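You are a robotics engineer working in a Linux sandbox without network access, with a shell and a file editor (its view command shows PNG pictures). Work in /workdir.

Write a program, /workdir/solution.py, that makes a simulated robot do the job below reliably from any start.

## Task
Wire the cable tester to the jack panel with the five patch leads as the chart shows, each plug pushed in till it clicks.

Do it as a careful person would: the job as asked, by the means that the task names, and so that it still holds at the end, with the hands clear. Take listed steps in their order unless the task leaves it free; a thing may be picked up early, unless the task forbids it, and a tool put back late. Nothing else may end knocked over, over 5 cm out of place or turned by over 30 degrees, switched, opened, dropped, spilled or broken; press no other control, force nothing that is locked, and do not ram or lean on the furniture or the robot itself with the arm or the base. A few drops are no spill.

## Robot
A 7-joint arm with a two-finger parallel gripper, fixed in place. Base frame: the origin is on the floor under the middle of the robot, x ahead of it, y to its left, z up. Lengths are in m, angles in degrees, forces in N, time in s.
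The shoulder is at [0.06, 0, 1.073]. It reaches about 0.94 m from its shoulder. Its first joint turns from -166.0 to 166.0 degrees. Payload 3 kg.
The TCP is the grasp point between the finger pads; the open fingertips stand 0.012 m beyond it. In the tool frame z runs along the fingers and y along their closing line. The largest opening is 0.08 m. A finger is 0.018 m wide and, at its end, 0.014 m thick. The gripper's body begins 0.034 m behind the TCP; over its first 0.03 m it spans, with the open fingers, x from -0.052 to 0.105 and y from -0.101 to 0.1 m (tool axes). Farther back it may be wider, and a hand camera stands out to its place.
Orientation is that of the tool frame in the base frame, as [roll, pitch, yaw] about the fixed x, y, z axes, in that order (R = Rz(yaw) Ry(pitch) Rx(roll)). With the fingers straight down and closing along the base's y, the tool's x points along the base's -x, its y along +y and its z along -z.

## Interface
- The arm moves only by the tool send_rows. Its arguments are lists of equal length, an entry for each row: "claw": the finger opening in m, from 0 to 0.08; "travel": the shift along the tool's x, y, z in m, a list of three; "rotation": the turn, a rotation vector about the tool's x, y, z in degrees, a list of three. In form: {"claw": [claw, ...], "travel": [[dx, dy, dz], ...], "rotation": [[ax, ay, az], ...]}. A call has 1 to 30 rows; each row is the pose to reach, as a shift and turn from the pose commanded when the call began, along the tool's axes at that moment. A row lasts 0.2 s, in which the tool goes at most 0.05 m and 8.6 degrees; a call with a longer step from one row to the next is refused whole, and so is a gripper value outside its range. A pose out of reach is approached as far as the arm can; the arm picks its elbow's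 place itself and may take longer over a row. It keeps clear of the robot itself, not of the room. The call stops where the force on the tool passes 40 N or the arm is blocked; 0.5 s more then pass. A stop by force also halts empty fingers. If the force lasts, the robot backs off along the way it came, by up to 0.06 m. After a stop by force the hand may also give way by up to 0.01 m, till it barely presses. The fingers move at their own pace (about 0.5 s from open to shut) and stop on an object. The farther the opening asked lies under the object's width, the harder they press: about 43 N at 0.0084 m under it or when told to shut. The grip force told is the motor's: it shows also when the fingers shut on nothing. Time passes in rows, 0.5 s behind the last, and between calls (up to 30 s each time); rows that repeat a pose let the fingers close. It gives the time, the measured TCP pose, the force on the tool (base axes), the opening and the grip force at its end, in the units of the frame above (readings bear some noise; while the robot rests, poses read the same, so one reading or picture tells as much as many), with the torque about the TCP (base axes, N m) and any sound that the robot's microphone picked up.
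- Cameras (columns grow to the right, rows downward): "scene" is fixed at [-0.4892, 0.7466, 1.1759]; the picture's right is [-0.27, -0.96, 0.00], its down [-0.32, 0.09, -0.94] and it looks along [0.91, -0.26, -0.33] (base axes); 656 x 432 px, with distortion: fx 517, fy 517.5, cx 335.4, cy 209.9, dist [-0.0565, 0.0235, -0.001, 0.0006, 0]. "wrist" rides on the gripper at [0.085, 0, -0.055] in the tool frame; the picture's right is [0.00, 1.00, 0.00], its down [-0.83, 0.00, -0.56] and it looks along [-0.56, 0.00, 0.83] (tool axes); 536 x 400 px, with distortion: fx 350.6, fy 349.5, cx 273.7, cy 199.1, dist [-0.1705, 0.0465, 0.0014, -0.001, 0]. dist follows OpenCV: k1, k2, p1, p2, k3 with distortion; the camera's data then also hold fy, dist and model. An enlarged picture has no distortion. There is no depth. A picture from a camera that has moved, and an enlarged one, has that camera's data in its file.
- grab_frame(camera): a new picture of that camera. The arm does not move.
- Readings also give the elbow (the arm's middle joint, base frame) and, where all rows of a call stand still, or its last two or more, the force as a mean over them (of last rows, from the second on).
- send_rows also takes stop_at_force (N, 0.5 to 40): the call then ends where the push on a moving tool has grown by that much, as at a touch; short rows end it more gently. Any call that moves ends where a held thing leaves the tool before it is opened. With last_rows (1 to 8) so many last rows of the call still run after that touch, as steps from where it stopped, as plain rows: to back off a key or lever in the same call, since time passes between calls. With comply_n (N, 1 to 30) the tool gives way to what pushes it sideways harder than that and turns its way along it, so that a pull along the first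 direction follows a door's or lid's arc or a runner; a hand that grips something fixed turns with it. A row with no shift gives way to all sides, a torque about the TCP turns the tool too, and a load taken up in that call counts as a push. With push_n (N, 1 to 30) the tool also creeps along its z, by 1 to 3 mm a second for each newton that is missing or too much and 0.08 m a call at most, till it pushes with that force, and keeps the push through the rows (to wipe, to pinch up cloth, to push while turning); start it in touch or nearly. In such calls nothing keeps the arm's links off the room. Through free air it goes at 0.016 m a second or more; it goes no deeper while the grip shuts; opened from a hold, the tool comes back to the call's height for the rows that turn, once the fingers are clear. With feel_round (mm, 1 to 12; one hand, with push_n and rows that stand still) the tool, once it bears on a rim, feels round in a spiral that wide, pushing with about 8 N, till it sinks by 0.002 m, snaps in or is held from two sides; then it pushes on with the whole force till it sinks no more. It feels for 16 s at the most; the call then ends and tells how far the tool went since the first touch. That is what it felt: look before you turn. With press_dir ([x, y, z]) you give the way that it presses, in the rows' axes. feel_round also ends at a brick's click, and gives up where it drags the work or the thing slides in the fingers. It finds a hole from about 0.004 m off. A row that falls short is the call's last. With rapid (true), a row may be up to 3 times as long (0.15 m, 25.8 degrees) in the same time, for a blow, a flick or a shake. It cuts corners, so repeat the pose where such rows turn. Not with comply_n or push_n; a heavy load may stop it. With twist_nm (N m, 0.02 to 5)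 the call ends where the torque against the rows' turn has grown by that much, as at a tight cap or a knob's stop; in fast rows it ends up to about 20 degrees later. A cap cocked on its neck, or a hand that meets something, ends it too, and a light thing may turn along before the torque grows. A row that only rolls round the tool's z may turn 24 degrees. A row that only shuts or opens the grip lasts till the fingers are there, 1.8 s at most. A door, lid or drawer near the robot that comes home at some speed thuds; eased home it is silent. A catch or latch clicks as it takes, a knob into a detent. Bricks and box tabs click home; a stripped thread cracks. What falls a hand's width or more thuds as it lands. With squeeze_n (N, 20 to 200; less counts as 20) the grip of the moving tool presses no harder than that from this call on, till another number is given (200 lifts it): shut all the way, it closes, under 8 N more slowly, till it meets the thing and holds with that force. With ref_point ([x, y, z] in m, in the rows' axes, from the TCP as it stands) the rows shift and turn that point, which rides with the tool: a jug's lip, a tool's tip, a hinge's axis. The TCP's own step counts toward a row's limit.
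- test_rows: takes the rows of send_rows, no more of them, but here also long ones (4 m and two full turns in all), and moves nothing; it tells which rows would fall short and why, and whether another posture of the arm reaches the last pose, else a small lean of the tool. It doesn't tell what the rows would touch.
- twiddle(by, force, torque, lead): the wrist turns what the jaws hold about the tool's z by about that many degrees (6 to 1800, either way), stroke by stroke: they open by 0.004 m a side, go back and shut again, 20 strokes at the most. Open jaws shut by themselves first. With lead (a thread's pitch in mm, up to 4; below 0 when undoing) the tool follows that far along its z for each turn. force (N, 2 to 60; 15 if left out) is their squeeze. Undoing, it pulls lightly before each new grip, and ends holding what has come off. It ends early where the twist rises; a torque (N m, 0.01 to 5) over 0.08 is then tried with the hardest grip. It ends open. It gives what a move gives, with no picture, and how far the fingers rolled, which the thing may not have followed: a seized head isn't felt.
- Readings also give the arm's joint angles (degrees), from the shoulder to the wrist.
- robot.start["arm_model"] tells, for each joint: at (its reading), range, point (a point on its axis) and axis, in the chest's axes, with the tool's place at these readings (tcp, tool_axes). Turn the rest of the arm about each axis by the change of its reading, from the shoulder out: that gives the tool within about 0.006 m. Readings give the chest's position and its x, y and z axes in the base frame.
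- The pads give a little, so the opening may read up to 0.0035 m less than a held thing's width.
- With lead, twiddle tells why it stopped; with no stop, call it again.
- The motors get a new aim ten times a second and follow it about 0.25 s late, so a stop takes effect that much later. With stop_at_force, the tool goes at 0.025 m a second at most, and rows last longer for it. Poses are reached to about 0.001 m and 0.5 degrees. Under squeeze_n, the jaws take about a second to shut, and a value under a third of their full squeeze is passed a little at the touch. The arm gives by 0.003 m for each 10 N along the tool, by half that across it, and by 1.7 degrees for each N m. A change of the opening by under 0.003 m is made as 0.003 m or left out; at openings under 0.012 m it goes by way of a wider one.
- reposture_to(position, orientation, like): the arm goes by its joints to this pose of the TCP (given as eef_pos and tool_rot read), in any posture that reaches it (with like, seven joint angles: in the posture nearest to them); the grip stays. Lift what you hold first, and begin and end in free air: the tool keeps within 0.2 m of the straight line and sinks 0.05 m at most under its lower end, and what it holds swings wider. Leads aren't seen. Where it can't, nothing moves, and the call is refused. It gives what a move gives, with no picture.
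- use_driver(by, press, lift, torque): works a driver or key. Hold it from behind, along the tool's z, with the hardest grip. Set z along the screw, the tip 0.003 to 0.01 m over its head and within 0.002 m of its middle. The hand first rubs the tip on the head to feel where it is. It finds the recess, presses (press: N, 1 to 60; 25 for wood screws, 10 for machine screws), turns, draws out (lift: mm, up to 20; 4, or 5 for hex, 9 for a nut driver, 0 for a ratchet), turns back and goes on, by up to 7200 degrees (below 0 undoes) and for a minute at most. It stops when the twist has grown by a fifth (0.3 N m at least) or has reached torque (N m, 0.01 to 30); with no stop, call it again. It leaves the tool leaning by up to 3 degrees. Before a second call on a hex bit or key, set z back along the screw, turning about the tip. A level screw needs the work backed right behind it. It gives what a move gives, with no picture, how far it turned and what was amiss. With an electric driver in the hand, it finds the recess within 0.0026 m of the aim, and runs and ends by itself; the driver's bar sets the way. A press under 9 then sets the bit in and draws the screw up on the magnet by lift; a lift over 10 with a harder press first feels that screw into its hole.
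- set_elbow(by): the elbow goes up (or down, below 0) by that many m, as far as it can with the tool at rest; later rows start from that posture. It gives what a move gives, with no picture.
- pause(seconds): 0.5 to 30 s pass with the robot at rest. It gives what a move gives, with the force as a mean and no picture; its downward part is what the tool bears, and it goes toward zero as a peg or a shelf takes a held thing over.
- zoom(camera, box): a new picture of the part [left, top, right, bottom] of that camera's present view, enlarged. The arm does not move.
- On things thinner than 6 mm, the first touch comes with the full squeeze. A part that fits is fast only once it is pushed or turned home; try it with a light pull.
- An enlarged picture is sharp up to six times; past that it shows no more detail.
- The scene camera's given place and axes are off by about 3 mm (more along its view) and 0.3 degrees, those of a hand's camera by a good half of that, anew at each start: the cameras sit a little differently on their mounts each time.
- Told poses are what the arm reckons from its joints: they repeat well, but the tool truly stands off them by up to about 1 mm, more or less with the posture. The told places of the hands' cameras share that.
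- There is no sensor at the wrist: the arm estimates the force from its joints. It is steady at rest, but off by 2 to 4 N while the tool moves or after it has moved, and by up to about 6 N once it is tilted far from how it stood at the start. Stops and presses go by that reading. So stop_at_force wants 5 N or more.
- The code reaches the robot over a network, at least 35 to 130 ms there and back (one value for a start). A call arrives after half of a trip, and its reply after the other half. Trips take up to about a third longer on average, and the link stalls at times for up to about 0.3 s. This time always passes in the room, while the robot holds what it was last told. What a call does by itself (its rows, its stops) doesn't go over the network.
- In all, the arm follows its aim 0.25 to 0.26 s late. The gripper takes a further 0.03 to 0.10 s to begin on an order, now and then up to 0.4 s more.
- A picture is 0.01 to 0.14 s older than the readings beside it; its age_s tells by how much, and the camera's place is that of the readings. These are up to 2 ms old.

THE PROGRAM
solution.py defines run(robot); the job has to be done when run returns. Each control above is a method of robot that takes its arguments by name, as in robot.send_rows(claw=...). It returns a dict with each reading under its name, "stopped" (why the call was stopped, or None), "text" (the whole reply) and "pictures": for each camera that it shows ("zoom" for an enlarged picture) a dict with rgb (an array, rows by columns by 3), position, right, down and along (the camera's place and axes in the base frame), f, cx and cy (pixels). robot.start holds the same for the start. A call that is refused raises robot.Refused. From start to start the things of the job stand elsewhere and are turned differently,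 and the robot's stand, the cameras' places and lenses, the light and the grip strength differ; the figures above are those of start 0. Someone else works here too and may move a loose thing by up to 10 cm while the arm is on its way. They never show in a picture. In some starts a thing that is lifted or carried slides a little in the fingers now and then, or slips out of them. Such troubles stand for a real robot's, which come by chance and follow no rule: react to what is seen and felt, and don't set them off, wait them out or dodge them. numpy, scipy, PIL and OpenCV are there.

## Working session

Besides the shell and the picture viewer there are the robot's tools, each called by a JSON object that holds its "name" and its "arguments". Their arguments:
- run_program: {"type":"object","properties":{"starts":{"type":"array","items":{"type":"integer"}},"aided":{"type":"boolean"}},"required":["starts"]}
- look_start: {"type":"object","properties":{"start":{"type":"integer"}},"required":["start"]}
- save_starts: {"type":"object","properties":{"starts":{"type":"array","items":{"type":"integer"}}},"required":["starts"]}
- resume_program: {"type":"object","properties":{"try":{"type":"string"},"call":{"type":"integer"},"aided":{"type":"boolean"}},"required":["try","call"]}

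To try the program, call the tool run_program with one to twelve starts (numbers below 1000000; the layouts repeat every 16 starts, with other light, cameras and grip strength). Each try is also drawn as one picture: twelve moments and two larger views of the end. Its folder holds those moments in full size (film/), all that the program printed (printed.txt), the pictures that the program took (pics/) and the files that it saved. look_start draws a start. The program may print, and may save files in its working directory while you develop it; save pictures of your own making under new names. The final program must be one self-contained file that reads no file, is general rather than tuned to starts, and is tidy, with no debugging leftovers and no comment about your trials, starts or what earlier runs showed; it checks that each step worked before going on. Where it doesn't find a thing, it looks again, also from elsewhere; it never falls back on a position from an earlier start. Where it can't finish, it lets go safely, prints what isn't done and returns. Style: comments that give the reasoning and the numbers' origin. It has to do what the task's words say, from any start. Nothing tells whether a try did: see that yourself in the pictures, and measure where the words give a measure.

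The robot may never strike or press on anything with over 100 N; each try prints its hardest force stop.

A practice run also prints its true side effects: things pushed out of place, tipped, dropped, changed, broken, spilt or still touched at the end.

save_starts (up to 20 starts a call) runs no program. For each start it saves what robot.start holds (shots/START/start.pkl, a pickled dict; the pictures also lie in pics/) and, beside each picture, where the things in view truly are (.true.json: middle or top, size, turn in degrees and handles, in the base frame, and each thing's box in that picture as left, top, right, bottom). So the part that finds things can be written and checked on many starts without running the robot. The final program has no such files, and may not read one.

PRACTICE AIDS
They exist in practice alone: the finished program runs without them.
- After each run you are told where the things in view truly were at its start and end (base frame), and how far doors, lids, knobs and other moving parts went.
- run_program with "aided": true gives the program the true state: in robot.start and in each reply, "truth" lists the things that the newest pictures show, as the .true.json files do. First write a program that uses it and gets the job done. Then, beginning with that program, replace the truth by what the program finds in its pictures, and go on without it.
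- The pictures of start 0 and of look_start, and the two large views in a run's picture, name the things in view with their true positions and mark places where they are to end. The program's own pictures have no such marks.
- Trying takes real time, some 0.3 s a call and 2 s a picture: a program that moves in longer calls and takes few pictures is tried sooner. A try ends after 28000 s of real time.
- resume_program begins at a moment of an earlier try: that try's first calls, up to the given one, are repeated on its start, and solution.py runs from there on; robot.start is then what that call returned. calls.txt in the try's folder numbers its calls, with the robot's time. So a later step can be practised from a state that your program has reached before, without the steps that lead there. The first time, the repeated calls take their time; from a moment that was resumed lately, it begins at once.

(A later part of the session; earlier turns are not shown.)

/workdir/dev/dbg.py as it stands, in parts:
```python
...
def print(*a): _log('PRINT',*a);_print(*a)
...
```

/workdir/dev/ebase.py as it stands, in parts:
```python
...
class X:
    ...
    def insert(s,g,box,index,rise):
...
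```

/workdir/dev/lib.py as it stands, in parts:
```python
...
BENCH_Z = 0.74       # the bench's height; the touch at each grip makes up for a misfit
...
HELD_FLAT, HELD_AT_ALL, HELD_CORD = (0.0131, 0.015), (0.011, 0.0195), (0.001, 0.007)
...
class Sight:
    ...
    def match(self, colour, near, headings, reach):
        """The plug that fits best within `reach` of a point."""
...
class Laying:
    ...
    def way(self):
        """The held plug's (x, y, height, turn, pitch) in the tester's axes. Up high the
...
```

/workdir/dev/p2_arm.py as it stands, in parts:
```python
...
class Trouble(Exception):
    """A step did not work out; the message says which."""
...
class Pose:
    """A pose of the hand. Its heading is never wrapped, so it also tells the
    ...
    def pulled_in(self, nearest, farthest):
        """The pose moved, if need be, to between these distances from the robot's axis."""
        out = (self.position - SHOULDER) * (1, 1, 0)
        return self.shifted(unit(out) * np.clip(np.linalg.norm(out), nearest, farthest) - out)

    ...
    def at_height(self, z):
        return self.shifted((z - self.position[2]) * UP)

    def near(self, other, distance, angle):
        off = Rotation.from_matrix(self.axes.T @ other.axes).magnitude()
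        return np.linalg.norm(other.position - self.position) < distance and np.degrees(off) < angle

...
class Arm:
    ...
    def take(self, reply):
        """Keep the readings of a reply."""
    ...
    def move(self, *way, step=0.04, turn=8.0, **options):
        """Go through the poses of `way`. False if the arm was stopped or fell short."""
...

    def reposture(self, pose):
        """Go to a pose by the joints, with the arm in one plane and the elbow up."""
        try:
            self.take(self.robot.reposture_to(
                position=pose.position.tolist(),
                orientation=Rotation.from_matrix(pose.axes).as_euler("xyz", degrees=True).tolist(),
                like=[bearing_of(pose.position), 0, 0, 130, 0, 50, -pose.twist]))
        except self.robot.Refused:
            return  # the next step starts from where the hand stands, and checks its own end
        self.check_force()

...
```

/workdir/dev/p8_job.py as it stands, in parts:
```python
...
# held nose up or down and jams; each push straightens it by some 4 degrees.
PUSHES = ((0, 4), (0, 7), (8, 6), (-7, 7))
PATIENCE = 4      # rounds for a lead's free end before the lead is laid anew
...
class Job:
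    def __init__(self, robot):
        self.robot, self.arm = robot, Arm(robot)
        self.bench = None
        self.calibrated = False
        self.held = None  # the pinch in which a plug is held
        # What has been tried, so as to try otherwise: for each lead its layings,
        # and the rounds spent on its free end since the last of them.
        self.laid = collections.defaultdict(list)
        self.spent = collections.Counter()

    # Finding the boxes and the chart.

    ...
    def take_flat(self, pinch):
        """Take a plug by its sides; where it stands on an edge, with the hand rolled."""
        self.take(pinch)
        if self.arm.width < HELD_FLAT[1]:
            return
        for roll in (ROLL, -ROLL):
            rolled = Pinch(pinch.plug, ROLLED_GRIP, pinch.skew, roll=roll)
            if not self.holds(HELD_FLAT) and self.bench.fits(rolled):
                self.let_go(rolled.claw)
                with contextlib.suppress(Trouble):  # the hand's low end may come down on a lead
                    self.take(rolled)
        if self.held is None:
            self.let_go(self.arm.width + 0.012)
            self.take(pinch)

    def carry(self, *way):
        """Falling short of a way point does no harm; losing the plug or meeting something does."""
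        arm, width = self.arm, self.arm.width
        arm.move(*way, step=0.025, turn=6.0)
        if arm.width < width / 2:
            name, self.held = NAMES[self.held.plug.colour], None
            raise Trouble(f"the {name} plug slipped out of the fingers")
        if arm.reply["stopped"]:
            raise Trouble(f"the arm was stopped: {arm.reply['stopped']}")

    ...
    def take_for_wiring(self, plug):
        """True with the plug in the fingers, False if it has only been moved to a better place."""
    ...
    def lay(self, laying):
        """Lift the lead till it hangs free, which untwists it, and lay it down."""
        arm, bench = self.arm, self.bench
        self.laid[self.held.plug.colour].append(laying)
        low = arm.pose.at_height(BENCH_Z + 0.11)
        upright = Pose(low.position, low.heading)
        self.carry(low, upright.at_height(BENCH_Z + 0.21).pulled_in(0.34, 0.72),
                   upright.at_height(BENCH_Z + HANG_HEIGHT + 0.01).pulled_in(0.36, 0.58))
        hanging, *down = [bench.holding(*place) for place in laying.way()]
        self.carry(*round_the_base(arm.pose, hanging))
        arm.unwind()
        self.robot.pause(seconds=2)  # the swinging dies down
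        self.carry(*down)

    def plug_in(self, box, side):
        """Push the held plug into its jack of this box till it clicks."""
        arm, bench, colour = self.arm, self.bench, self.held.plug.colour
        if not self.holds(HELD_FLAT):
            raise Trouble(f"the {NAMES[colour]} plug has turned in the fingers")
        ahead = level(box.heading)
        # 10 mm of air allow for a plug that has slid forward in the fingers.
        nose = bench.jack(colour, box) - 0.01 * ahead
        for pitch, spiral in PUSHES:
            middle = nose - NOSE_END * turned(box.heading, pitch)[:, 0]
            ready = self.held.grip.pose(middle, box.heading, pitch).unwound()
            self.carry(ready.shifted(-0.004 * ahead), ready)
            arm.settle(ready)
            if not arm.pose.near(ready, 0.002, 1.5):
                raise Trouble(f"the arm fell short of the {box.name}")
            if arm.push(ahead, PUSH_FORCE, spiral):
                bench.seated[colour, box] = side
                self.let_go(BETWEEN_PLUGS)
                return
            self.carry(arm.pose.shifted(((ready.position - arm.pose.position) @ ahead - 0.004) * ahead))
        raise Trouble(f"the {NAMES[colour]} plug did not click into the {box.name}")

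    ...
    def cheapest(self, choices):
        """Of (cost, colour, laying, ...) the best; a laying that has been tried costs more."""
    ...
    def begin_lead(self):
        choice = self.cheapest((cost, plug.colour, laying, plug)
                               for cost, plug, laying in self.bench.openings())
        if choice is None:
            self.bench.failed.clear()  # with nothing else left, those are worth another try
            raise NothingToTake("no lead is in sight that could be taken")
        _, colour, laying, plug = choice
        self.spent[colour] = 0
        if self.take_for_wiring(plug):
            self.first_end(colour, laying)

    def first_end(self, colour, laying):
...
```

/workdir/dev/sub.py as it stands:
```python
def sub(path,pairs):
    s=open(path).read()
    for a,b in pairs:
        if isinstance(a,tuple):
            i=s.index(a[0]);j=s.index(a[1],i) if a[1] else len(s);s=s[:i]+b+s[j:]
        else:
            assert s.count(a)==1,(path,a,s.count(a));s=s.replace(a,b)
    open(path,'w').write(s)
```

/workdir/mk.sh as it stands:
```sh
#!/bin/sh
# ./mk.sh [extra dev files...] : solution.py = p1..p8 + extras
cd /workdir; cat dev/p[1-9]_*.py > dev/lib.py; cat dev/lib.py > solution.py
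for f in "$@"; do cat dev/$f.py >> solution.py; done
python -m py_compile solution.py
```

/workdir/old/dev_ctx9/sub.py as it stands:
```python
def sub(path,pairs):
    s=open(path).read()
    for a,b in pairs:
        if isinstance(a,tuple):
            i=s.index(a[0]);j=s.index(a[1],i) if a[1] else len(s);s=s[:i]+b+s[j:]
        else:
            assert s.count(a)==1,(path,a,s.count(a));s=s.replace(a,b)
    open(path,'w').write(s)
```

View /workdir/runs/050_start44/film.png

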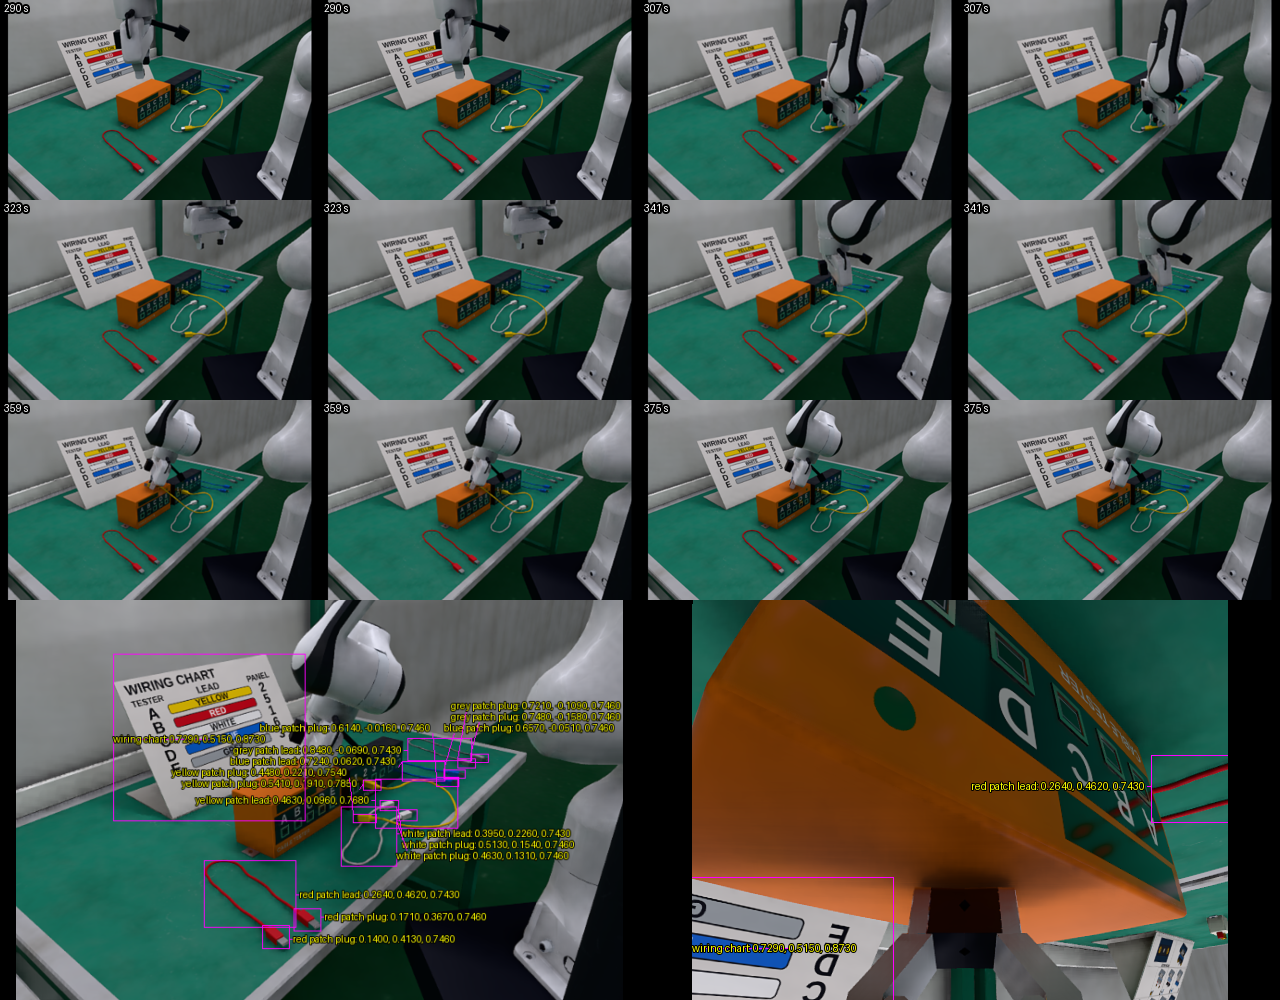

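View /workdir/pics/t.png

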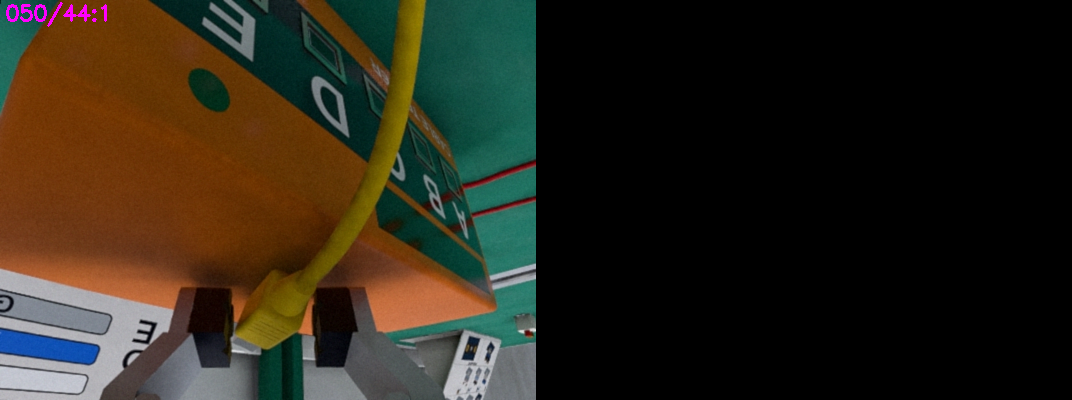

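```bash
cd /workdir; grep -n -B3 -A6 "short\|REFUSED" runs/043_start28/log.txt | cut -c1-190 | grep -v survey | sed -n '1,70p'; echo; grep -v survey runs/043_start17/log.txt | cut -c1-190 | tail -32
```

```text
17-[165s #19 c85]   push 30 4 False [19.1  0.4 -5. ] [40,27,20,151,34,-25,-23] it sank and bears again, or is held from two sides; 
18-[167s #20 c89]   in hand [-2.5  0.6  2.3] tilt 101 yaw 0 w 0.0137
19-[175s #20 c90]   push 30 7 False [19.7  0.3 -3.2] [42,26,18,151,35,-23,-23] it sank and bears again, or is held from two sides; 
20:[176s #20 c92]   short [ 3.  2. -0.] 0 [58,27,-2,158,9,-33,3]
21:[177s #20 c93]   short [ 2.  1. -1.] 0 [68,27,-13,158,0,-32,12]
22:[178s #20 c94]   short [ 2.  1. -1.] 0 [68,27,-13,158,0,-32,12]
23-[178s #20 c94]  lay K -1.0 0.14 [  0. 270.] 150
24:[182s #20 c95]   short [  0.   1. 252.] 0 [164,31,-113,142,35,56,-19]
25:[182s #20 c96]   short [-97. 244. 249.] 201 [164,31,-114,142,34,57,-22]
26:[182s #20 c97] REFUSED reposture_to it found no way there; nothing moved
27:[186s #20 c100]   short [ -96.  164. -167.] 141 [164,32,-113,140,35,58,-26]
28-[186s #20 c100]  set down [6, 267, -27]
29:[197s #20 c104] PRINT Trying again, as the arm fell short of the tester.
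31-[222s #24 c116]  close white sc 0.82 moved [0.4 0.6] err [-1.1 -1.   0.5] 1 size [0.014, 0.013, 0.051] tilt 90 [0.74, 0.753]
32-[222s #24 c116]  take white 0 25 skew 45  twist -30
33-[232s #24 c123]   w 0.0137 F 39.1 dz -0.6 [-51,47,58,146,-121,45,119]
34-[234s #24 c124]  set down [-124, -214, -26]
35:[286s #30 c144]   short [-2. -2.  6.] 0 [40,2,32,121,-2,63,1]
37-[311s #32 c150]  close white sc 0.85 moved [0.7 0.1] err [-1.8 -0.1  0.5] -1 size [0.014, 0.013, 0.051] tilt 90 [0.74, 0.753]
38-[311s #32 c150]  take white 0 25 skew 0  twist -24
39-[321s #32 c157]   w 0.0137 F 38.7 dz -0.4 [-61,51,60,146,-124,46,111]
40-[321s #32 c157]  lay panel 1.0 0.25
41:[328s #32 c160] REFUSED reposture_to it found no way there; nothing moved
42-[340s #33 c167]   in hand [ 2.7 -0.2  1.2] tilt 95 yaw 0 w 0.0137
43-[345s #33 c168]   push 30 4 True [22.4  0.3  1.4] [-40,43,50,135,-98,14,47] 
45-[417s #41 c191]  close white sc 0.86 moved [-0.1 -0.7] err [-1.7  0.2  0.5] 0 size [0.014, 0.013, 0.051] tilt 90 [0.74, 0.753]
46-[417s #41 c191]  take white 0 25 skew 0  twist 42
47-[427s #41 c198]   w 0.0137 F 39.0 dz 0.2 [81,20,-24,153,121,26,-154]
48-[433s #42 c203]   in hand [ 1.  -0.2 -0. ] tilt 90 yaw 0 w 0.0137
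49-[438s #42 c204]   push 30 4 True [22.3 -0.5  2.2] [79,26,-24,137,113,5,-98] 
50:[444s #42 c207]   short [-215.   56.   97.] 29 [161,30,-105,154,61,29,-44]
52-[511s #50 c226]  close blue sc 0.94 moved [-1.5  0.7] err [ 0.6 -0.1  0.5] 0 size [0.014, 0.013, 0.051] tilt 90 [0.74, 0.753]
53-[511s #50 c226]  take blue 0 25 skew 15  twist -110
54-[521s #50 c233]   w 0.0137 F 38.6 dz 0.1 [39,54,-41,104,16,45,109]
55-[521s #50 c233]  lay tester -1.0 0.28
56-[549s #51 c244]   in hand [-2.1  0.1  0.5] tilt 90 yaw 1 w 0.0137
57-[553s #51 c245]   push 30 4 True [26.2 -0.3  2.7] [44,25,3,130,131,-3,-130] 
58:[557s #51 c248]   short [-215.   58.   85.] 25 [3,12,50,124,163,-33,-169]
60-[624s #59 c267]  close blue sc 0.94 moved [0.7 0.1] err [-1.2  0.   0.5] -1 size [0.014, 0.013, 0.051] tilt 90 [0.74, 0.753]
61-[624s #59 c267]  take blue 0 25 skew 0  twist -19
62-[634s #59 c274]   w 0.0137 F 38.7 dz 0.3 [-35,34,32,134,-120,21,118]
63-[639s #60 c277]   in hand [ 1.1 -0.6 -0.7] tilt 90 yaw 0 w 0.0137
64-[645s #60 c278]   push 30 4 True [24.  -0.2  1.5] [-48,49,47,123,-63,17,-1] 

[242s #26 c125]   in hand [-0.9  1.4 -0.1] tilt 90 yaw 0 w 0.0137
[247s #26 c126]   push 30 4 True [25.   0.6  0.6] [74,33,-15,131,-9,-5,28] 
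[273s #30 c138]  close blue sc 0.92 moved [-0.2  1.5] err [ 0.6 -0.9  0.5] -1 size [0.014, 0.013, 0.051] tilt 90 [0.74, 0.753]
[273s #30 c138]  take blue 0 25 skew 0  twist -43
[284s #30 c145]   w 0.0137 F 37.8 dz 0.4 [-91,-38,135,152,-19,-15,79]
[287s #30 c146]   short [ 63. -17. -14.] 14 [-137,-12,165,149,-36,-6,35]
[288s #30 c147]   short [ 69.  -6. -76.] 13 [-135,-14,163,148,-37,-8,35]
[289s #30 c148]   short [ 65.  -4. -69.] 12 [-138,-15,163,145,-51,-8,46]
[290s #30 c149]   short [ 58.  -3. -62.] 11 [-141,-17,164,144,-52,-9,45]
[290s #30 c149] PRINT Trying again, as the arm fell short of the panel.
[291s #30 c150]  set down [-87, -299, -27]
[300s #30 c156]   short [-2. -2.  8.] 0 [-90,-24,106,128,-119,-32,120]
[301s #30 c157]   short [  64. -133.   95.] -19 [-90,-24,105,128,-119,-32,119]
[328s #34 c168]  close blue sc 0.92 moved [0.  0.7] err [ 0.5 -1.7  0.5] -2 size [0.014, 0.013, 0.051] tilt 90 [0.74, 0.753]
[328s #34 c168]  take blue 0 25 skew 15  twist -19
[340s #34 c175]   w 0.0137 F 37.9 dz 0.2 [67,41,-38,140,-36,-21,65]
[346s #35 c180]   in hand [1.  0.7 0.4] tilt 90 yaw 0 w 0.0137
[351s #35 c181]   push 30 4 True [24.2  1.4  0.9] [8,34,15,128,-39,-1,13] 
[383s #39 c196]  close grey sc 0.91 moved [-1.2 -0.9] err [0.1 0.5 0.5] 1 size [0.014, 0.013, 0.051] tilt 90 [0.74, 0.753]
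[383s #39 c196]  take grey 0 25 skew 30  twist -106
[393s #39 c203]   w 0.0137 F 38.6 dz -0.1 [39,66,-38,77,14,56,108]
[393s #39 c203]  lay tester -1.0 0.28
[420s #40 c214]   in hand [-0.4  1.5  0.6] tilt 90 yaw 0 w 0.0137
[426s #40 c215]   push 30 4 True [24.9  1.8  1. ] [67,32,-10,133,-1,-6,16] 
[450s #44 c227]  close grey sc 0.87 moved [-1.4 -0.4] err [ 0.1 -1.5  0.5] -1 size [0.014, 0.013, 0.051] tilt 90 [0.74, 0.753]
[450s #44 c227]  take grey 0 25 skew 0  twist -45
[462s #44 c236]   w 0.0137 F 38.3 dz -0.5 [72,39,-44,139,-48,-8,104]
[468s #45 c239]   in hand [0.2 1.  0.4] tilt 90 yaw 0 w 0.0137
[473s #45 c240]   push 30 4 True [24.   0.8  0.7] [36,31,-3,132,-37,-9,28] 
[477s #45 c242] PRINT Not done: the yellow lead is not in the tester.
[477s #45 c242] PRINT Not done: the yellow lead is not in the panel.
[477s #45 c242] end; real 641 cpu 76 repostures 23 {'stopped in row #: it sank and bears again, or is held from two sides; the commanded pose i': 7}
```

```bash
cd /workdir && grep -h "REFUSED" runs/0[2-4]*/log.txt | sed 's/^\[[^]]*\] //' | sed 's/[0-9.]\+/#/g' | sort | uniq -c | sort -rn | head; python - <<'EOF'
import glob,re,collections
# what precedes each 'short'
c=collections.Counter();n=0
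for f in glob.glob('/workdir/runs/028_*/log.txt')+glob.glob('/workdir/runs/025_*/log.txt')+glob.glob('/workdir/runs/043_*/log.txt'):
    L=open(f).read().split('\n');n+=1
    for i,l in enumerate(L):
        if ' short ' in l:
            k=i-1
            while ' short ' in L[k] or 'REFUSED' in L[k] or 'STOPPED' in L[k]: k-=1
            c[L[k].split('] ',1)[1].split()[0]]+=1
print(n,c)
EOF
```

```text
     29 REFUSED send_rows # is not a number from # to #
     24 REFUSED reposture_to it found no way there; nothing moved
20 Counter({'push': 42, 'set': 10, 'PRINT': 7, 'w': 7, 'lay': 3, 'take': 2})
```

```bash
cd /workdir && awk '$1>=134 && $1<=150' runs/043_start17/joints.txt | cut -c1-110; python - <<'EOF'
import glob,re,ast,collections
import numpy as np
c=collections.Counter();tot=0
for f in sorted(glob.glob('/workdir/runs/028_*/joints.txt')+glob.glob('/workdir/runs/043_*/joints.txt')):
    rows=[]
    for l in open(f):
        m=re.match(r'(\d+) (\w+) (\[.*?\]) (\[.*?\])',l);rows.append((int(m[1]),m[2],eval(m[3]),eval(m[4])))
    for a,b in zip(rows,rows[1:]):
        if abs(a[2][2])<=90<abs(b[2][2]):
            r=lambda p:round(np.hypot(p[0]-.06,p[1]),2)
            print(f[14:25],b[0],a[1][:4],a[2],r(a[3]),round(a[3][2],2),'->',b[2],r(b[3]),round(b[3][2],2)) if b[3][2]<0.9 else c.update(['high'])
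print(c)
EOF
```

```text
134 reposture_to [16, -4, -1, 127, 0, 63, 0] [0.5404, 0.1245, 1.0433] [-0.6, 0.8, 1.1]
136 send_rows [25, -4, 11, 145, 9, 45, 36] [0.4005, 0.2648, 0.9306] [0.2, 0.4, 1.0]
137 send_rows [25, 4, 12, 146, 8, 37, 36] [0.3994, 0.2647, 0.8782] [-0.4, 1.3, 0.1]
139 send_rows [25, -4, 12, 145, 8, 45, 36] [0.3988, 0.2644, 0.9296] [-1.4, -0.2, -0.4]
140 send_rows [13, -8, 24, 156, -46, 18, 85] [0.4135, 0.2643, 0.9304] [-0.7, 0.0, -0.1]
141 reposture_to [2, -10, 35, 156, -41, 17, 81] [0.4137, 0.2643, 0.9304] [0.1, -0.6, 2.1]
143 send_rows [-88, -35, 131, 154, -20, -13, 78] [0.4139, 0.2658, 0.779] [1.3, -2.1, 1.7]
144 send_rows [-91, -38, 135, 152, -19, -15, 79] [0.4135, 0.2638, 0.7575] [0.7, 0.4, 2.3]
145 send_rows [-91, -38, 135, 152, -19, -15, 79] [0.4135, 0.2638, 0.7575] [1.0, 0.4, 2.5]
146 send_rows [-137, -12, 165, 149, -36, -6, 35] [0.4777, 0.284, 0.8743] [1.0, 0.6, 0.3]
147 send_rows [-135, -14, 163, 148, -37, -8, 35] [0.4811, 0.2831, 0.8703] [0.2, 0.3, 1.0]
148 send_rows [-138, -15, 163, 145, -51, -8, 46] [0.485, 0.2811, 0.8637] [-1.1, 1.7, 1.9]
149 send_rows [-141, -17, 164, 144, -52, -9, 45] [0.4924, 0.2797, 0.8563] [0.5, 1.3, 1.8]
150 send_rows [-142, -17, 165, 144, -52, -10, 44] [0.4926, 0.2752, 0.8557] [0.1, -0.1, 3.2]
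028_start64 176 repo [19, -9, 34, 153, -36, 33, 106] 0.43 0.93 -> [-67, -34, 130, 152, 8, 4, 83] 0.42 0.78
028_start64 212 repo [-56, -78, 89, 134, 58, 70, 65] 0.47 0.93 -> [-61, -82, 109, 131, 73, 58, 66] 0.47 0.78
028_start64 220 paus [-47, -51, 80, 70, 55, 110, 63] 0.62 1.25 -> [-86, -27, 158, 135, 59, -3, -29] 0.55 0.84
028_start68 58 repo [-15, -14, 40, 156, -28, 36, 108] 0.4 0.93 -> [-96, -31, 128, 154, -6, 8, 102] 0.4 0.78
028_start73 31 repo [-42, -24, 17, 171, -37, 22, 89] 0.35 0.93 -> [-110, -57, 123, 155, 106, 22, -2] 0.35 0.78
028_start73 290 send [-38, -15, 6, 171, 2, -1, 1] 0.4 0.93 -> [-129, -49, 119, 151, 130, 32, -86] 0.4 0.78
028_start75 431 repo [-37, -20, 27, 166, -36, 18, 83] 0.38 0.93 -> [-99, -58, 123, 151, 106, 22, -9] 0.38 0.78
028_start76 35 repo [-12, -13, 33, 159, -38, 22, 90] 0.42 0.93 -> [-100, -34, 128, 156, -17, -9, 87] 0.42 0.78
028_start77 30 repo [-1, -24, 31, 168, -24, 29, 96] 0.35 0.93 -> [-85, -31, 124, 165, -2, -3, 92] 0.35 0.78
028_start79 75 repo [-61, -57, 88, 146, 41, 56, 77] 0.41 0.93 -> [-79, -58, 117, 143, 56, 38, 76] 0.41 0.78
028_start79 251 send [30, -15, -17, 170, 17, 0, -28] 0.4 0.93 -> [162, -28, -154, 163, 6, -33, -26] 0.4 0.78
028_start79 361 send [-12, -8, 20, 164, 6, -1, 1] 0.44 0.93 -> [-98, -47, 122, 144, 125, 28, -84] 0.44 0.78
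043_start17 143 repo [2, -10, 35, 156, -41, 17, 81] 0.44 0.93 -> [-88, -35, 131, 154, -20, -13, 78] 0.44 0.78
043_start44 104 repo [-23, -8, 38, 152, -38, 30, 102] 0.44 0.93 -> [-108, -34, 132, 151, 0, 2, 84] 0.44 0.78
Counter({'high': 25})
```

```bash
cd /workdir && for r in 028/64 028/76 022/12 028/75; do echo "== $r"; python dev/brief.py $r yellow | cut -c1-1500; done
```

```text
== 028/64
c23  y[-127,83]h169 y[-136,27]h173 > #10 t92 top14 0,25,30,tw171 w13.9 LP1/0.28 ih[-2.3,-0.5,1.3],t89,y1 pT26.2
c55  yP y[-75,85]h84 > #15 t90 top18 180,-25,30,tw-93 w13.6 sd
c77  yP y[-98,95]h103 > #19 t90 top19 180,-25,15,tw-93 w17.7 sd
c101  yP y[-141,82]h107 > #23 t90 top18 0,25,0,tw79 w16.8 0,25,0,tw79,roll,-20.0 w13.6 ih[-1.,-0.4,-3.7],t89,y1 pT25.7
== 028/76
c203  y[-61,106]h170 y[-69,57]h-158 > #44 t80 top21 180,-25,0,tw-21 w12.4 sd short  short 
c227  y[-131,125]h168 y[-51,76]h-151 > #48 t78 top23 0,25,15,tw167 w12.6 LK1 0.14 [-120. -420.] 150 sd ! lay on its side.
c258  y[-44,-553]h-119 y[-106,-427]h149 > #52 t60 top39 0,25,-15,tw186 w13.0 LP1/0.28 ih[-9.9,0.2,8.9],t66,y-89 pF32. ih[-13.,-0.2,10.5],t53,y-90 pF32.5 ih[-14.7,0.2,8.5],t59,y-90 pF31.2 ih[-12.4,0.7,11.2],t42,y-90 pF32.1 LK1/0.18 [-120.  390.] 180 sd ! did not click into panel.
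c392  y[-5,323]h-100 y[-101,399]h-155 > ! is not where it was.
c406  y[-5,321]h-102 y[-100,399]h-157 > ! is not where it was.
c420  y[-5,323]h-100 y[-102,399]h-155 > ! is not where it was.
c434  y[-5,322]h-100 y[-102,399]h-157 > ! is not where it was.
c448  y[-5,322]h-100 y[-101,399]h-155 > ! is not where it was.
c462  y[-4,322]h-100 y[-101,399]h-157 > ! is not where it was.
c477  y[-5,322]h-100 y[-102,399]h-157 > ! is not where it was.
c492  y[-5,323]h-100 y[-102,399]h-155 > ! is not where it was.
c506  y[-5,322]h-100 y[-101,399]h-157 > ! is not where it was.
c520  y[-5,321]h-100 y[-100,400]h-157 > ! is not where it was.
c534  y[-5,322]h-100 y[-102,399]h-155 > ! is not where it was.
c548  y[-5,322]h-100 y[-102,399]h-155 > ! is not where it was.
c562  y[-5,322]h-100 y[-102,398]h-157 > ! is not where it was.
c576  y[-5,322]h-100 y[-102,399]h-155 > ! is not where it was.
c590  y[-5,321]h-100 y[-102,398]h-157 > ! is not where it was.
c604  y[-5,322]h-100 y[-101,399]h-155 > ! is not where it was.
c618  y[-5,322]h-100 y[-101,399]h-155 > ! is not where it was.
c632  y[-5,322]h-100 y[-102,398]h-157 > ! is not where it was.
c646  y[-5,322]h-100 y[-101,399]h-157 > ! is not where it was.
c661  y[-5,322]h-100 y[-102,399]h-155 > ! is not where it was.
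c675  y[-5,322]h-102 y[-102,399]h-155 > ! is not where it was.
c689  y[-5,322]h-100 y[-102,399]h-157 > ! is not where it was.
c703  y[-5,322]h-100 y[-102,399]h-155 > ! is not where it was.
c717  y[-5,322]h-100 y[-102,398]h-155 > ! is not where it was.
c731  y[-5,323]h-100 y[-101,399]h-155 > ! is not where it was.
c745  y[-5,321]h-100 y[-101,399]h-157 > ! is not where it was.
c759  y[-5,322]h-100 y[-101,399]h-157 > ! is not where it was.
c773  y[-5,322]h-100 y[-101,399]h-155 > ! is not where it was.
c788  y[-5,322]h-100 y[-102,398]h-157 > ! is not where it was.
c802  y[-5,322]h-100 y[-101,399]h-155 > ! is not where it was.
c816  y[-101,399]h-157 y[-5,322]h-100 > ! is not where it was.
c831  y[-5,322]h-100 y[-101,399]h-155 > ! is not where it was.
c845  y[-5,321]h-102 y[-101,399]h-157 > ! is not where it was.
c859  y[-5,322]h-100 y[-101,399]h-157 > ! is not where it was.
c873  y[-5,322]h-100 y[-102,399]h-155 > ! is not where it was.
c887  y[-5,323]h-100 y[-102,398]h-155 > ! is not where it was.
c901  y[-5,323]h-100 y[-101,399]h-155 > ! is not where it was.
c915  y[-5,322]h-100 y[-101,399]h-155 > ! is not where it was.
c929  y[-5,322]h-100 y[-100,400]h-157 > ! is not where it was.
c943  y[-5,322]h-100 y[-102,399]h-157 > ! is not where it was.
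c958  y[-5,321]h-100 y[-101,399]h-157 > ! is not where it was.
c972  y[-5,322]h-100 y[-101,399]h-157 > ! is not where it was.
c986  y[-5,322]h-100 y[-102,399]h-157 > ! is not where it was.
c1001  y[-4,323]h-100 y[-101,399]h-155 > ! is not where it was.
c1015  y[-5,322]h-100 y[-102,398]h-155 > ! is not where it was.
c1029  y[-5,323]h-100 y[-102,399]h-157 > ! is not where it was.
c1043  y[-5,322]h-100 y[-101,399]h-157 > ! is not where it was.
c1057  y[-5,322]h-100 y[-101,399]h-155 > ! is not where it was.
c1071  y[-5,323]h-100 y[-102,399]h-155 > ! is not where it was.
c1085  y[-5,322]h-100 y[-102,399]h-155 > ! is not where it was.
c1099  y[-5,321]h-100 y[-101,399]h-157 > ! is not where it was.
c1113  y[-5,321]h-100 y[-102,399]h-157 > ! is not where it was.
c1128  y[-5,322]h-100 y[-101,399]h-155 > ! is not where it was.
c1142  y[-5,322]h-100 y[-101,399]h-157 > ! is not where it was.
c1157  y[-5,322]h-100 y[-102,399]h-157 > ! is not where it was.
c1171  y[-5,322]h-100 y[-101,399]h-155 > ! is not where it was.
c1185  y[-5,321]h-100 y[-101,399]h-157 > ! is not where it was.
c1200  y[-5,322]h-100 y[-102,399]h-157 > ! is not where it was.
== 022/12
c22  y[-68,37]h178 y[-65,94]h176 > #10 t95 top16 180,-25,0,tw-12 w13.6 sd short  short 
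c46  y[-68,39]h-167 y[-136,143]h167 > #14 t94 top22 0,25,0,tw154 !fingers missed .
c219  y[-68,49]h-165 y[-135,146]h165 > #44 t90 top19 0,25,0,tw147 w12.1 LP1/0.28 ! is on its side in fingers. sd
c259  y[-80,-201]h-34 > #52 t87 top15 0,25,0,tw-4 w13.6 LP-1 0.25 ih[,1.1,-0.4,1.1],t87,y-180 pT22.9
c289  yP y[-154,-322]h-28 > #57 t90 top19 0,25,0,tw21 !fingers missed .
c309  yP y[-153,-320]h-23 > #61 t90 top19 0,25,0,tw23 !fingers missed .
c328  yP y[-154,-320]h-23 > #65 t90 top19 0,25,0,tw26 !fingers missed .
c348  yP y[-153,-319]h-19 > #69 t90 top19 0,25,0,tw22 !fingers missed .
c366  yP y[-153,-320]h-23 > UNPLUG HEARD  LT-1 0.28 ih[,0.4,0.3,-0.1],t90,y-180 pT22.5 short 
c392  yT y[-139,-147]h-41 > #77 t70 top30 0,25,0,tw-16 !fingers missed . short 
c413  yT y[-139,-147]h-43 > #81 t69 top31 0,25,0,tw-16 !fingers missed . short 
c433  yT y[-140,-148]h-41 > #85 t69 top31 0,25,0,tw-16 !fingers missed . short 
c453  yT y[-139,-147]h-41 > #89 t69 top32 0,25,0,tw-16 short  !fingers did not get down be short 
c473  yT y[-140,-147]h-41 > UNPLUG HEARD  LT1 0.28 ih[-0.6,0.3,1.8],t90,y-180 pT23.6
c500  yT y[-153,341]h111 > #97 t90 top17 0,25,0,tw68 w12.4 ! is on its side in fingers. sd
c525  yT y[-157,-183]h-124 > UNPLUG HEARD  LP1 0.28 ih[-0.1,-0.2,1.6],t90,y-180 pT24.8
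c550  yP y[-137,-59]h21 > #105 t83 top19 0,25,60,cord,tw92 !fingers did not get down be
c571  yP y[-137,-57]h23 > #109 t83 top19 180,-25,-30,tw182 w12.1 sd
c595  yP y[-139,-1]h30 > #113 t83 top19 0,25,0,tw33 w12.1 ! is on its side in fingers. sd short 
c619  yP y[-85,78]h23 > #117 t85 top19 0,25,0,tw14 w12.4 ! is on its side in fingers. sd short 
c644  yP y[-81,42]h6 > UNPLUG HEARD  LT1 0.28 ih[0.9,0.3,2.1],t90,y-180 pT21.6
c671  yT y[-121,267]h13 > UNPLUG HEARD  LP-1 0.25 ih[-0.9,-0.2,1.2],t90,y-180 pT24.4
c698  yP y[-185,-380]h-88 > #129 t53 top38 0,25,0,tw-36 w14.6 ih[-2.6,-0.3,10.1],t58,y-180 pF20.9 ih[-2.8,0.,10.,],t58,y-180 pF21.4 short  short  !arm fell short of tester. sd short  short  short 
c736  yP y[-75,72]h-6 > #135 t100 top21 0,25,0,tw-12 w12.1 ! is on its side in fingers. sd short  short  short  short 
c762  yP y[-87,17]h-13 > #139 t100 top21 0,25,0,tw-17 w12.1 ! is on its side in fingers. sd
c786  yP y[-80,77]h-4 > #143 t100 top21 0,25,0,tw-11 short  !fingers did not get down be short 
c806  yP y[-80,77]h-4 > UNPLUG HEARD  LT-1 0.28 ih[,0.8,-0.5,1.2],t90,y179 pT22.3 short 
c832  yT y[-143,-153]h-23 > UNPLUG HEARD  LP-1 0.25 ih[-0.8,0.5,1.7],t89,y-180 pT24.1
c858  yP y[-157,-374]h-26 > #155 t90 top19 0,25,0,tw24 w12.4 ! is on its side in fingers. sd short  short 
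c884  yP y[-68,76]h38 > #159 t90 top15 0,25,-15,tw16 w13.9 ih[-1.2,-0.2,0.9],t88,y179 pT25. short 
== 028/75
c140  y[-89,78]h-150 y[-125,114]h-148 > #32 t90 top13 180,-25,0,tw15 w13.5 sd
c165  y[-98,68]h-150 y[-147,114]h-148 > #36 t90 top13 0,25,0,tw192 w13.5 LP1/0.28 ih[-1.4,0.9,0.,],t90,y1 pT24.6
c197  yP y[-108,72]h69 > UNPLUG HEARD  LT1 0.28 ih[-0.8,0.7,1.7],t89,y0 pT24.7
c219  yT y[-109,336]h67 > #45 t81 top19 0,25,0,tw27 w13.5 ih[-0.2,0.4,2.7],t81,y0 pF18.1 ih[,0.1,-0.,3.3],t84,y0 pF18.8 ih[-0.9,-0.6,2.4],t92,y0 pT23.7
```

```bash
cd /workdir && cp -r dev old/dev_ctx10
python - <<'EOF'
import sys;sys.path.insert(0,'dev')
from sub import sub
sub('dev/p2_arm.py',[('''    def reposture(self, pose):''','''    def raise_elbow(self):
        """An elbow that has swung far to the side runs the first joint into its limit."""
        with contextlib.suppress(self.robot.Refused):
            self.take(self.robot.set_elbow(by=0.3))

    def reposture(self, pose):''')])
sub('dev/p8_job.py',[
('PUSHES = ((0, 4), (0, 7), (8, 6), (-7, 7))','PUSHES = ((0, 4), (0, 7), (4, 6), (8, 6), (-7, 7))'),
('''        self.take(pinch)
        if self.arm.width < HELD_FLAT[1]:
            return
        for roll''','''        self.take(pinch)
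        for roll'''),
('''        arm.move(*way, step=0.025, turn=6.0)
        if arm.width''','''        if not (arm.move(*way, step=0.025, turn=6.0) or arm.reply["stopped"]):
            arm.raise_elbow()
            nearest = min(way, key=lambda pose: np.linalg.norm(pose.position - arm.pose.position))
            for pose in way[way.index(nearest):]:
                arm.move(pose, step=0.025, turn=6.0)
        if arm.width'''),
('''        low = arm.pose.at_height(BENCH_Z + 0.11)
        upright = Pose(low.position, low.heading)
        self.carry(low, upright.at_height(BENCH_Z + 0.21).pulled_in(0.34, 0.72),
''','''        low = arm.pose.at_height(BENCH_Z + 0.07)
        upright = Pose(low.position, low.heading)
        self.carry(low, upright.at_height(BENCH_Z + 0.13),
                   upright.at_height(BENCH_Z + 0.21).pulled_in(0.34, 0.72),
'''),
('''            if not arm.pose.near(ready, 0.002, 1.5):
                raise Trouble(f"the arm fell short of the {box.name}")
''','''            if not arm.pose.near(ready, 0.002, 1.5):
                continue  # near the base, the wrist cannot lean back at every pitch
'''),
('''        self.spent = collections.Counter()
''','''        self.spent = collections.Counter()
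        self.shifted = None  # the lead that has just been moved to where it can be taken
'''),
('''        choice = self.cheapest((cost, plug.colour, laying, plug)
''','''        choice = self.cheapest((cost - 12 * (plug.colour == self.shifted), plug.colour, laying, plug)
'''),
('''        self.spent[colour] = 0
        if self.take_for_wiring(plug):
            self.first_end(colour, laying)
''','''        self.spent[colour], self.shifted = 0, None
        if self.take_for_wiring(plug):
            self.first_end(colour, laying)
        else:
            self.shifted = colour
'''),
])
EOF
./mk.sh dbg && cat dev/brief.py
```

```text
# brief.py run/start colour : compact history of one lead
import sys,re
run=sys.argv[1].replace('/','_start');c=sys.argv[2];on=False;out=[];cur=''
for l in open(f'/workdir/runs/{run}/log.txt'):
    n=re.match(r'\[\d+s #(\d+) c(\d+)\]',l);l=l.split('] ',1)[1].strip()
    if l.startswith('survey'):
        if on: out.append(cur)
        on=False;cur=f"c{n[2]} "+''.join(re.findall(r' %s[TP]'%c[0],l.split('|')[0]))+''.join(re.findall(r' %s\[\S+'%c[0],l.split('|')[1]))+' >';continue
    if c in l: on=True
    m=re.match(r'close \w+ sc (\S+).*tilt (\d+) \[(\S+), (\S+)\]',l)
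    if m: cur+=f" #{n[1]} t{m[2]} top{float(m[4])*1000-740:.0f}"
    elif l.startswith('take'): cur+=' '+','.join(l.replace('skew','').replace('twist ','tw').split()[2:])
    elif l.startswith('w '): cur+=f" w{float(l.split()[1])*1000:.1f}"
    elif l.startswith('lay'): cur+=' L'+l[4].upper()+l.split(' ',2)[2].replace('.0 ','/')
    elif l.startswith('push'): cur+=' p'+l.split()[3][0]+l.split('[')[1].split()[0]
    elif l.startswith('in hand'): cur+=' ih'+re.sub(r'\s+',',',l[8:].split(' w ')[0].replace('tilt ','t').replace('yaw ','y'))
    elif l.startswith('PRINT'): cur+=' !'+l.replace(c,'').replace('the ','').replace(' plug','')[23:50]
    elif l.startswith('set down'): cur+=' sd'
    elif l.startswith(('UNPLUG','short','HEARD')): cur+=' '+l[:6]
print('\n'.join(out))
```

```bash
cd /workdir && python - <<'EOF'
import sys;sys.path.insert(0,'dev')
from sub import sub
sub('dev/p8_job.py',[
('''        self.spent[colour], self.shifted = 0, None
        if self.take_for_wiring(plug):
            self.first_end(colour, laying)
        else:
            self.shifted = colour
''','''        again = colour == self.shifted
        self.spent[colour], self.shifted = 0, None
        if self.take_for_wiring(plug):
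            self.first_end(colour, laying)
        elif not again:
            self.shifted = colour
''')])
EOF
./mk.sh dbg && cat > dev/sumr.py <<'EOF'
# sumr.py RUN : one block per start with the notable events
import sys,glob,re
for d in sorted(glob.glob(f'/workdir/runs/{sys.argv[1]}_start*'),key=lambda d:int(d.split('start')[1])):
    n=int(d.split('start')[1]);L=open(d+'/log.txt').read().split('\n')
    cnt=lambda k:sum(k in l for l in L)
    print(f"== {n} (L{n%16}) rounds {cnt('survey')} shifts {cnt('set down')} unplug {cnt('UNPLUG')} pushF {sum('push' in l and 'False' in l for l in L)} roll {cnt(' roll ')} short {cnt(' short ')} refused {cnt('REFUSED')}",L[-2][:40])
    for l in L:
        if ('PRINT' in l and 'All five' not in l) or 'passed' in l or 'UNHOOK' in l or 'block' in l or ('HEARD' in l and 'pop' not in l): print('   ',l[:150])
EOF
```

```text
(no output)
```

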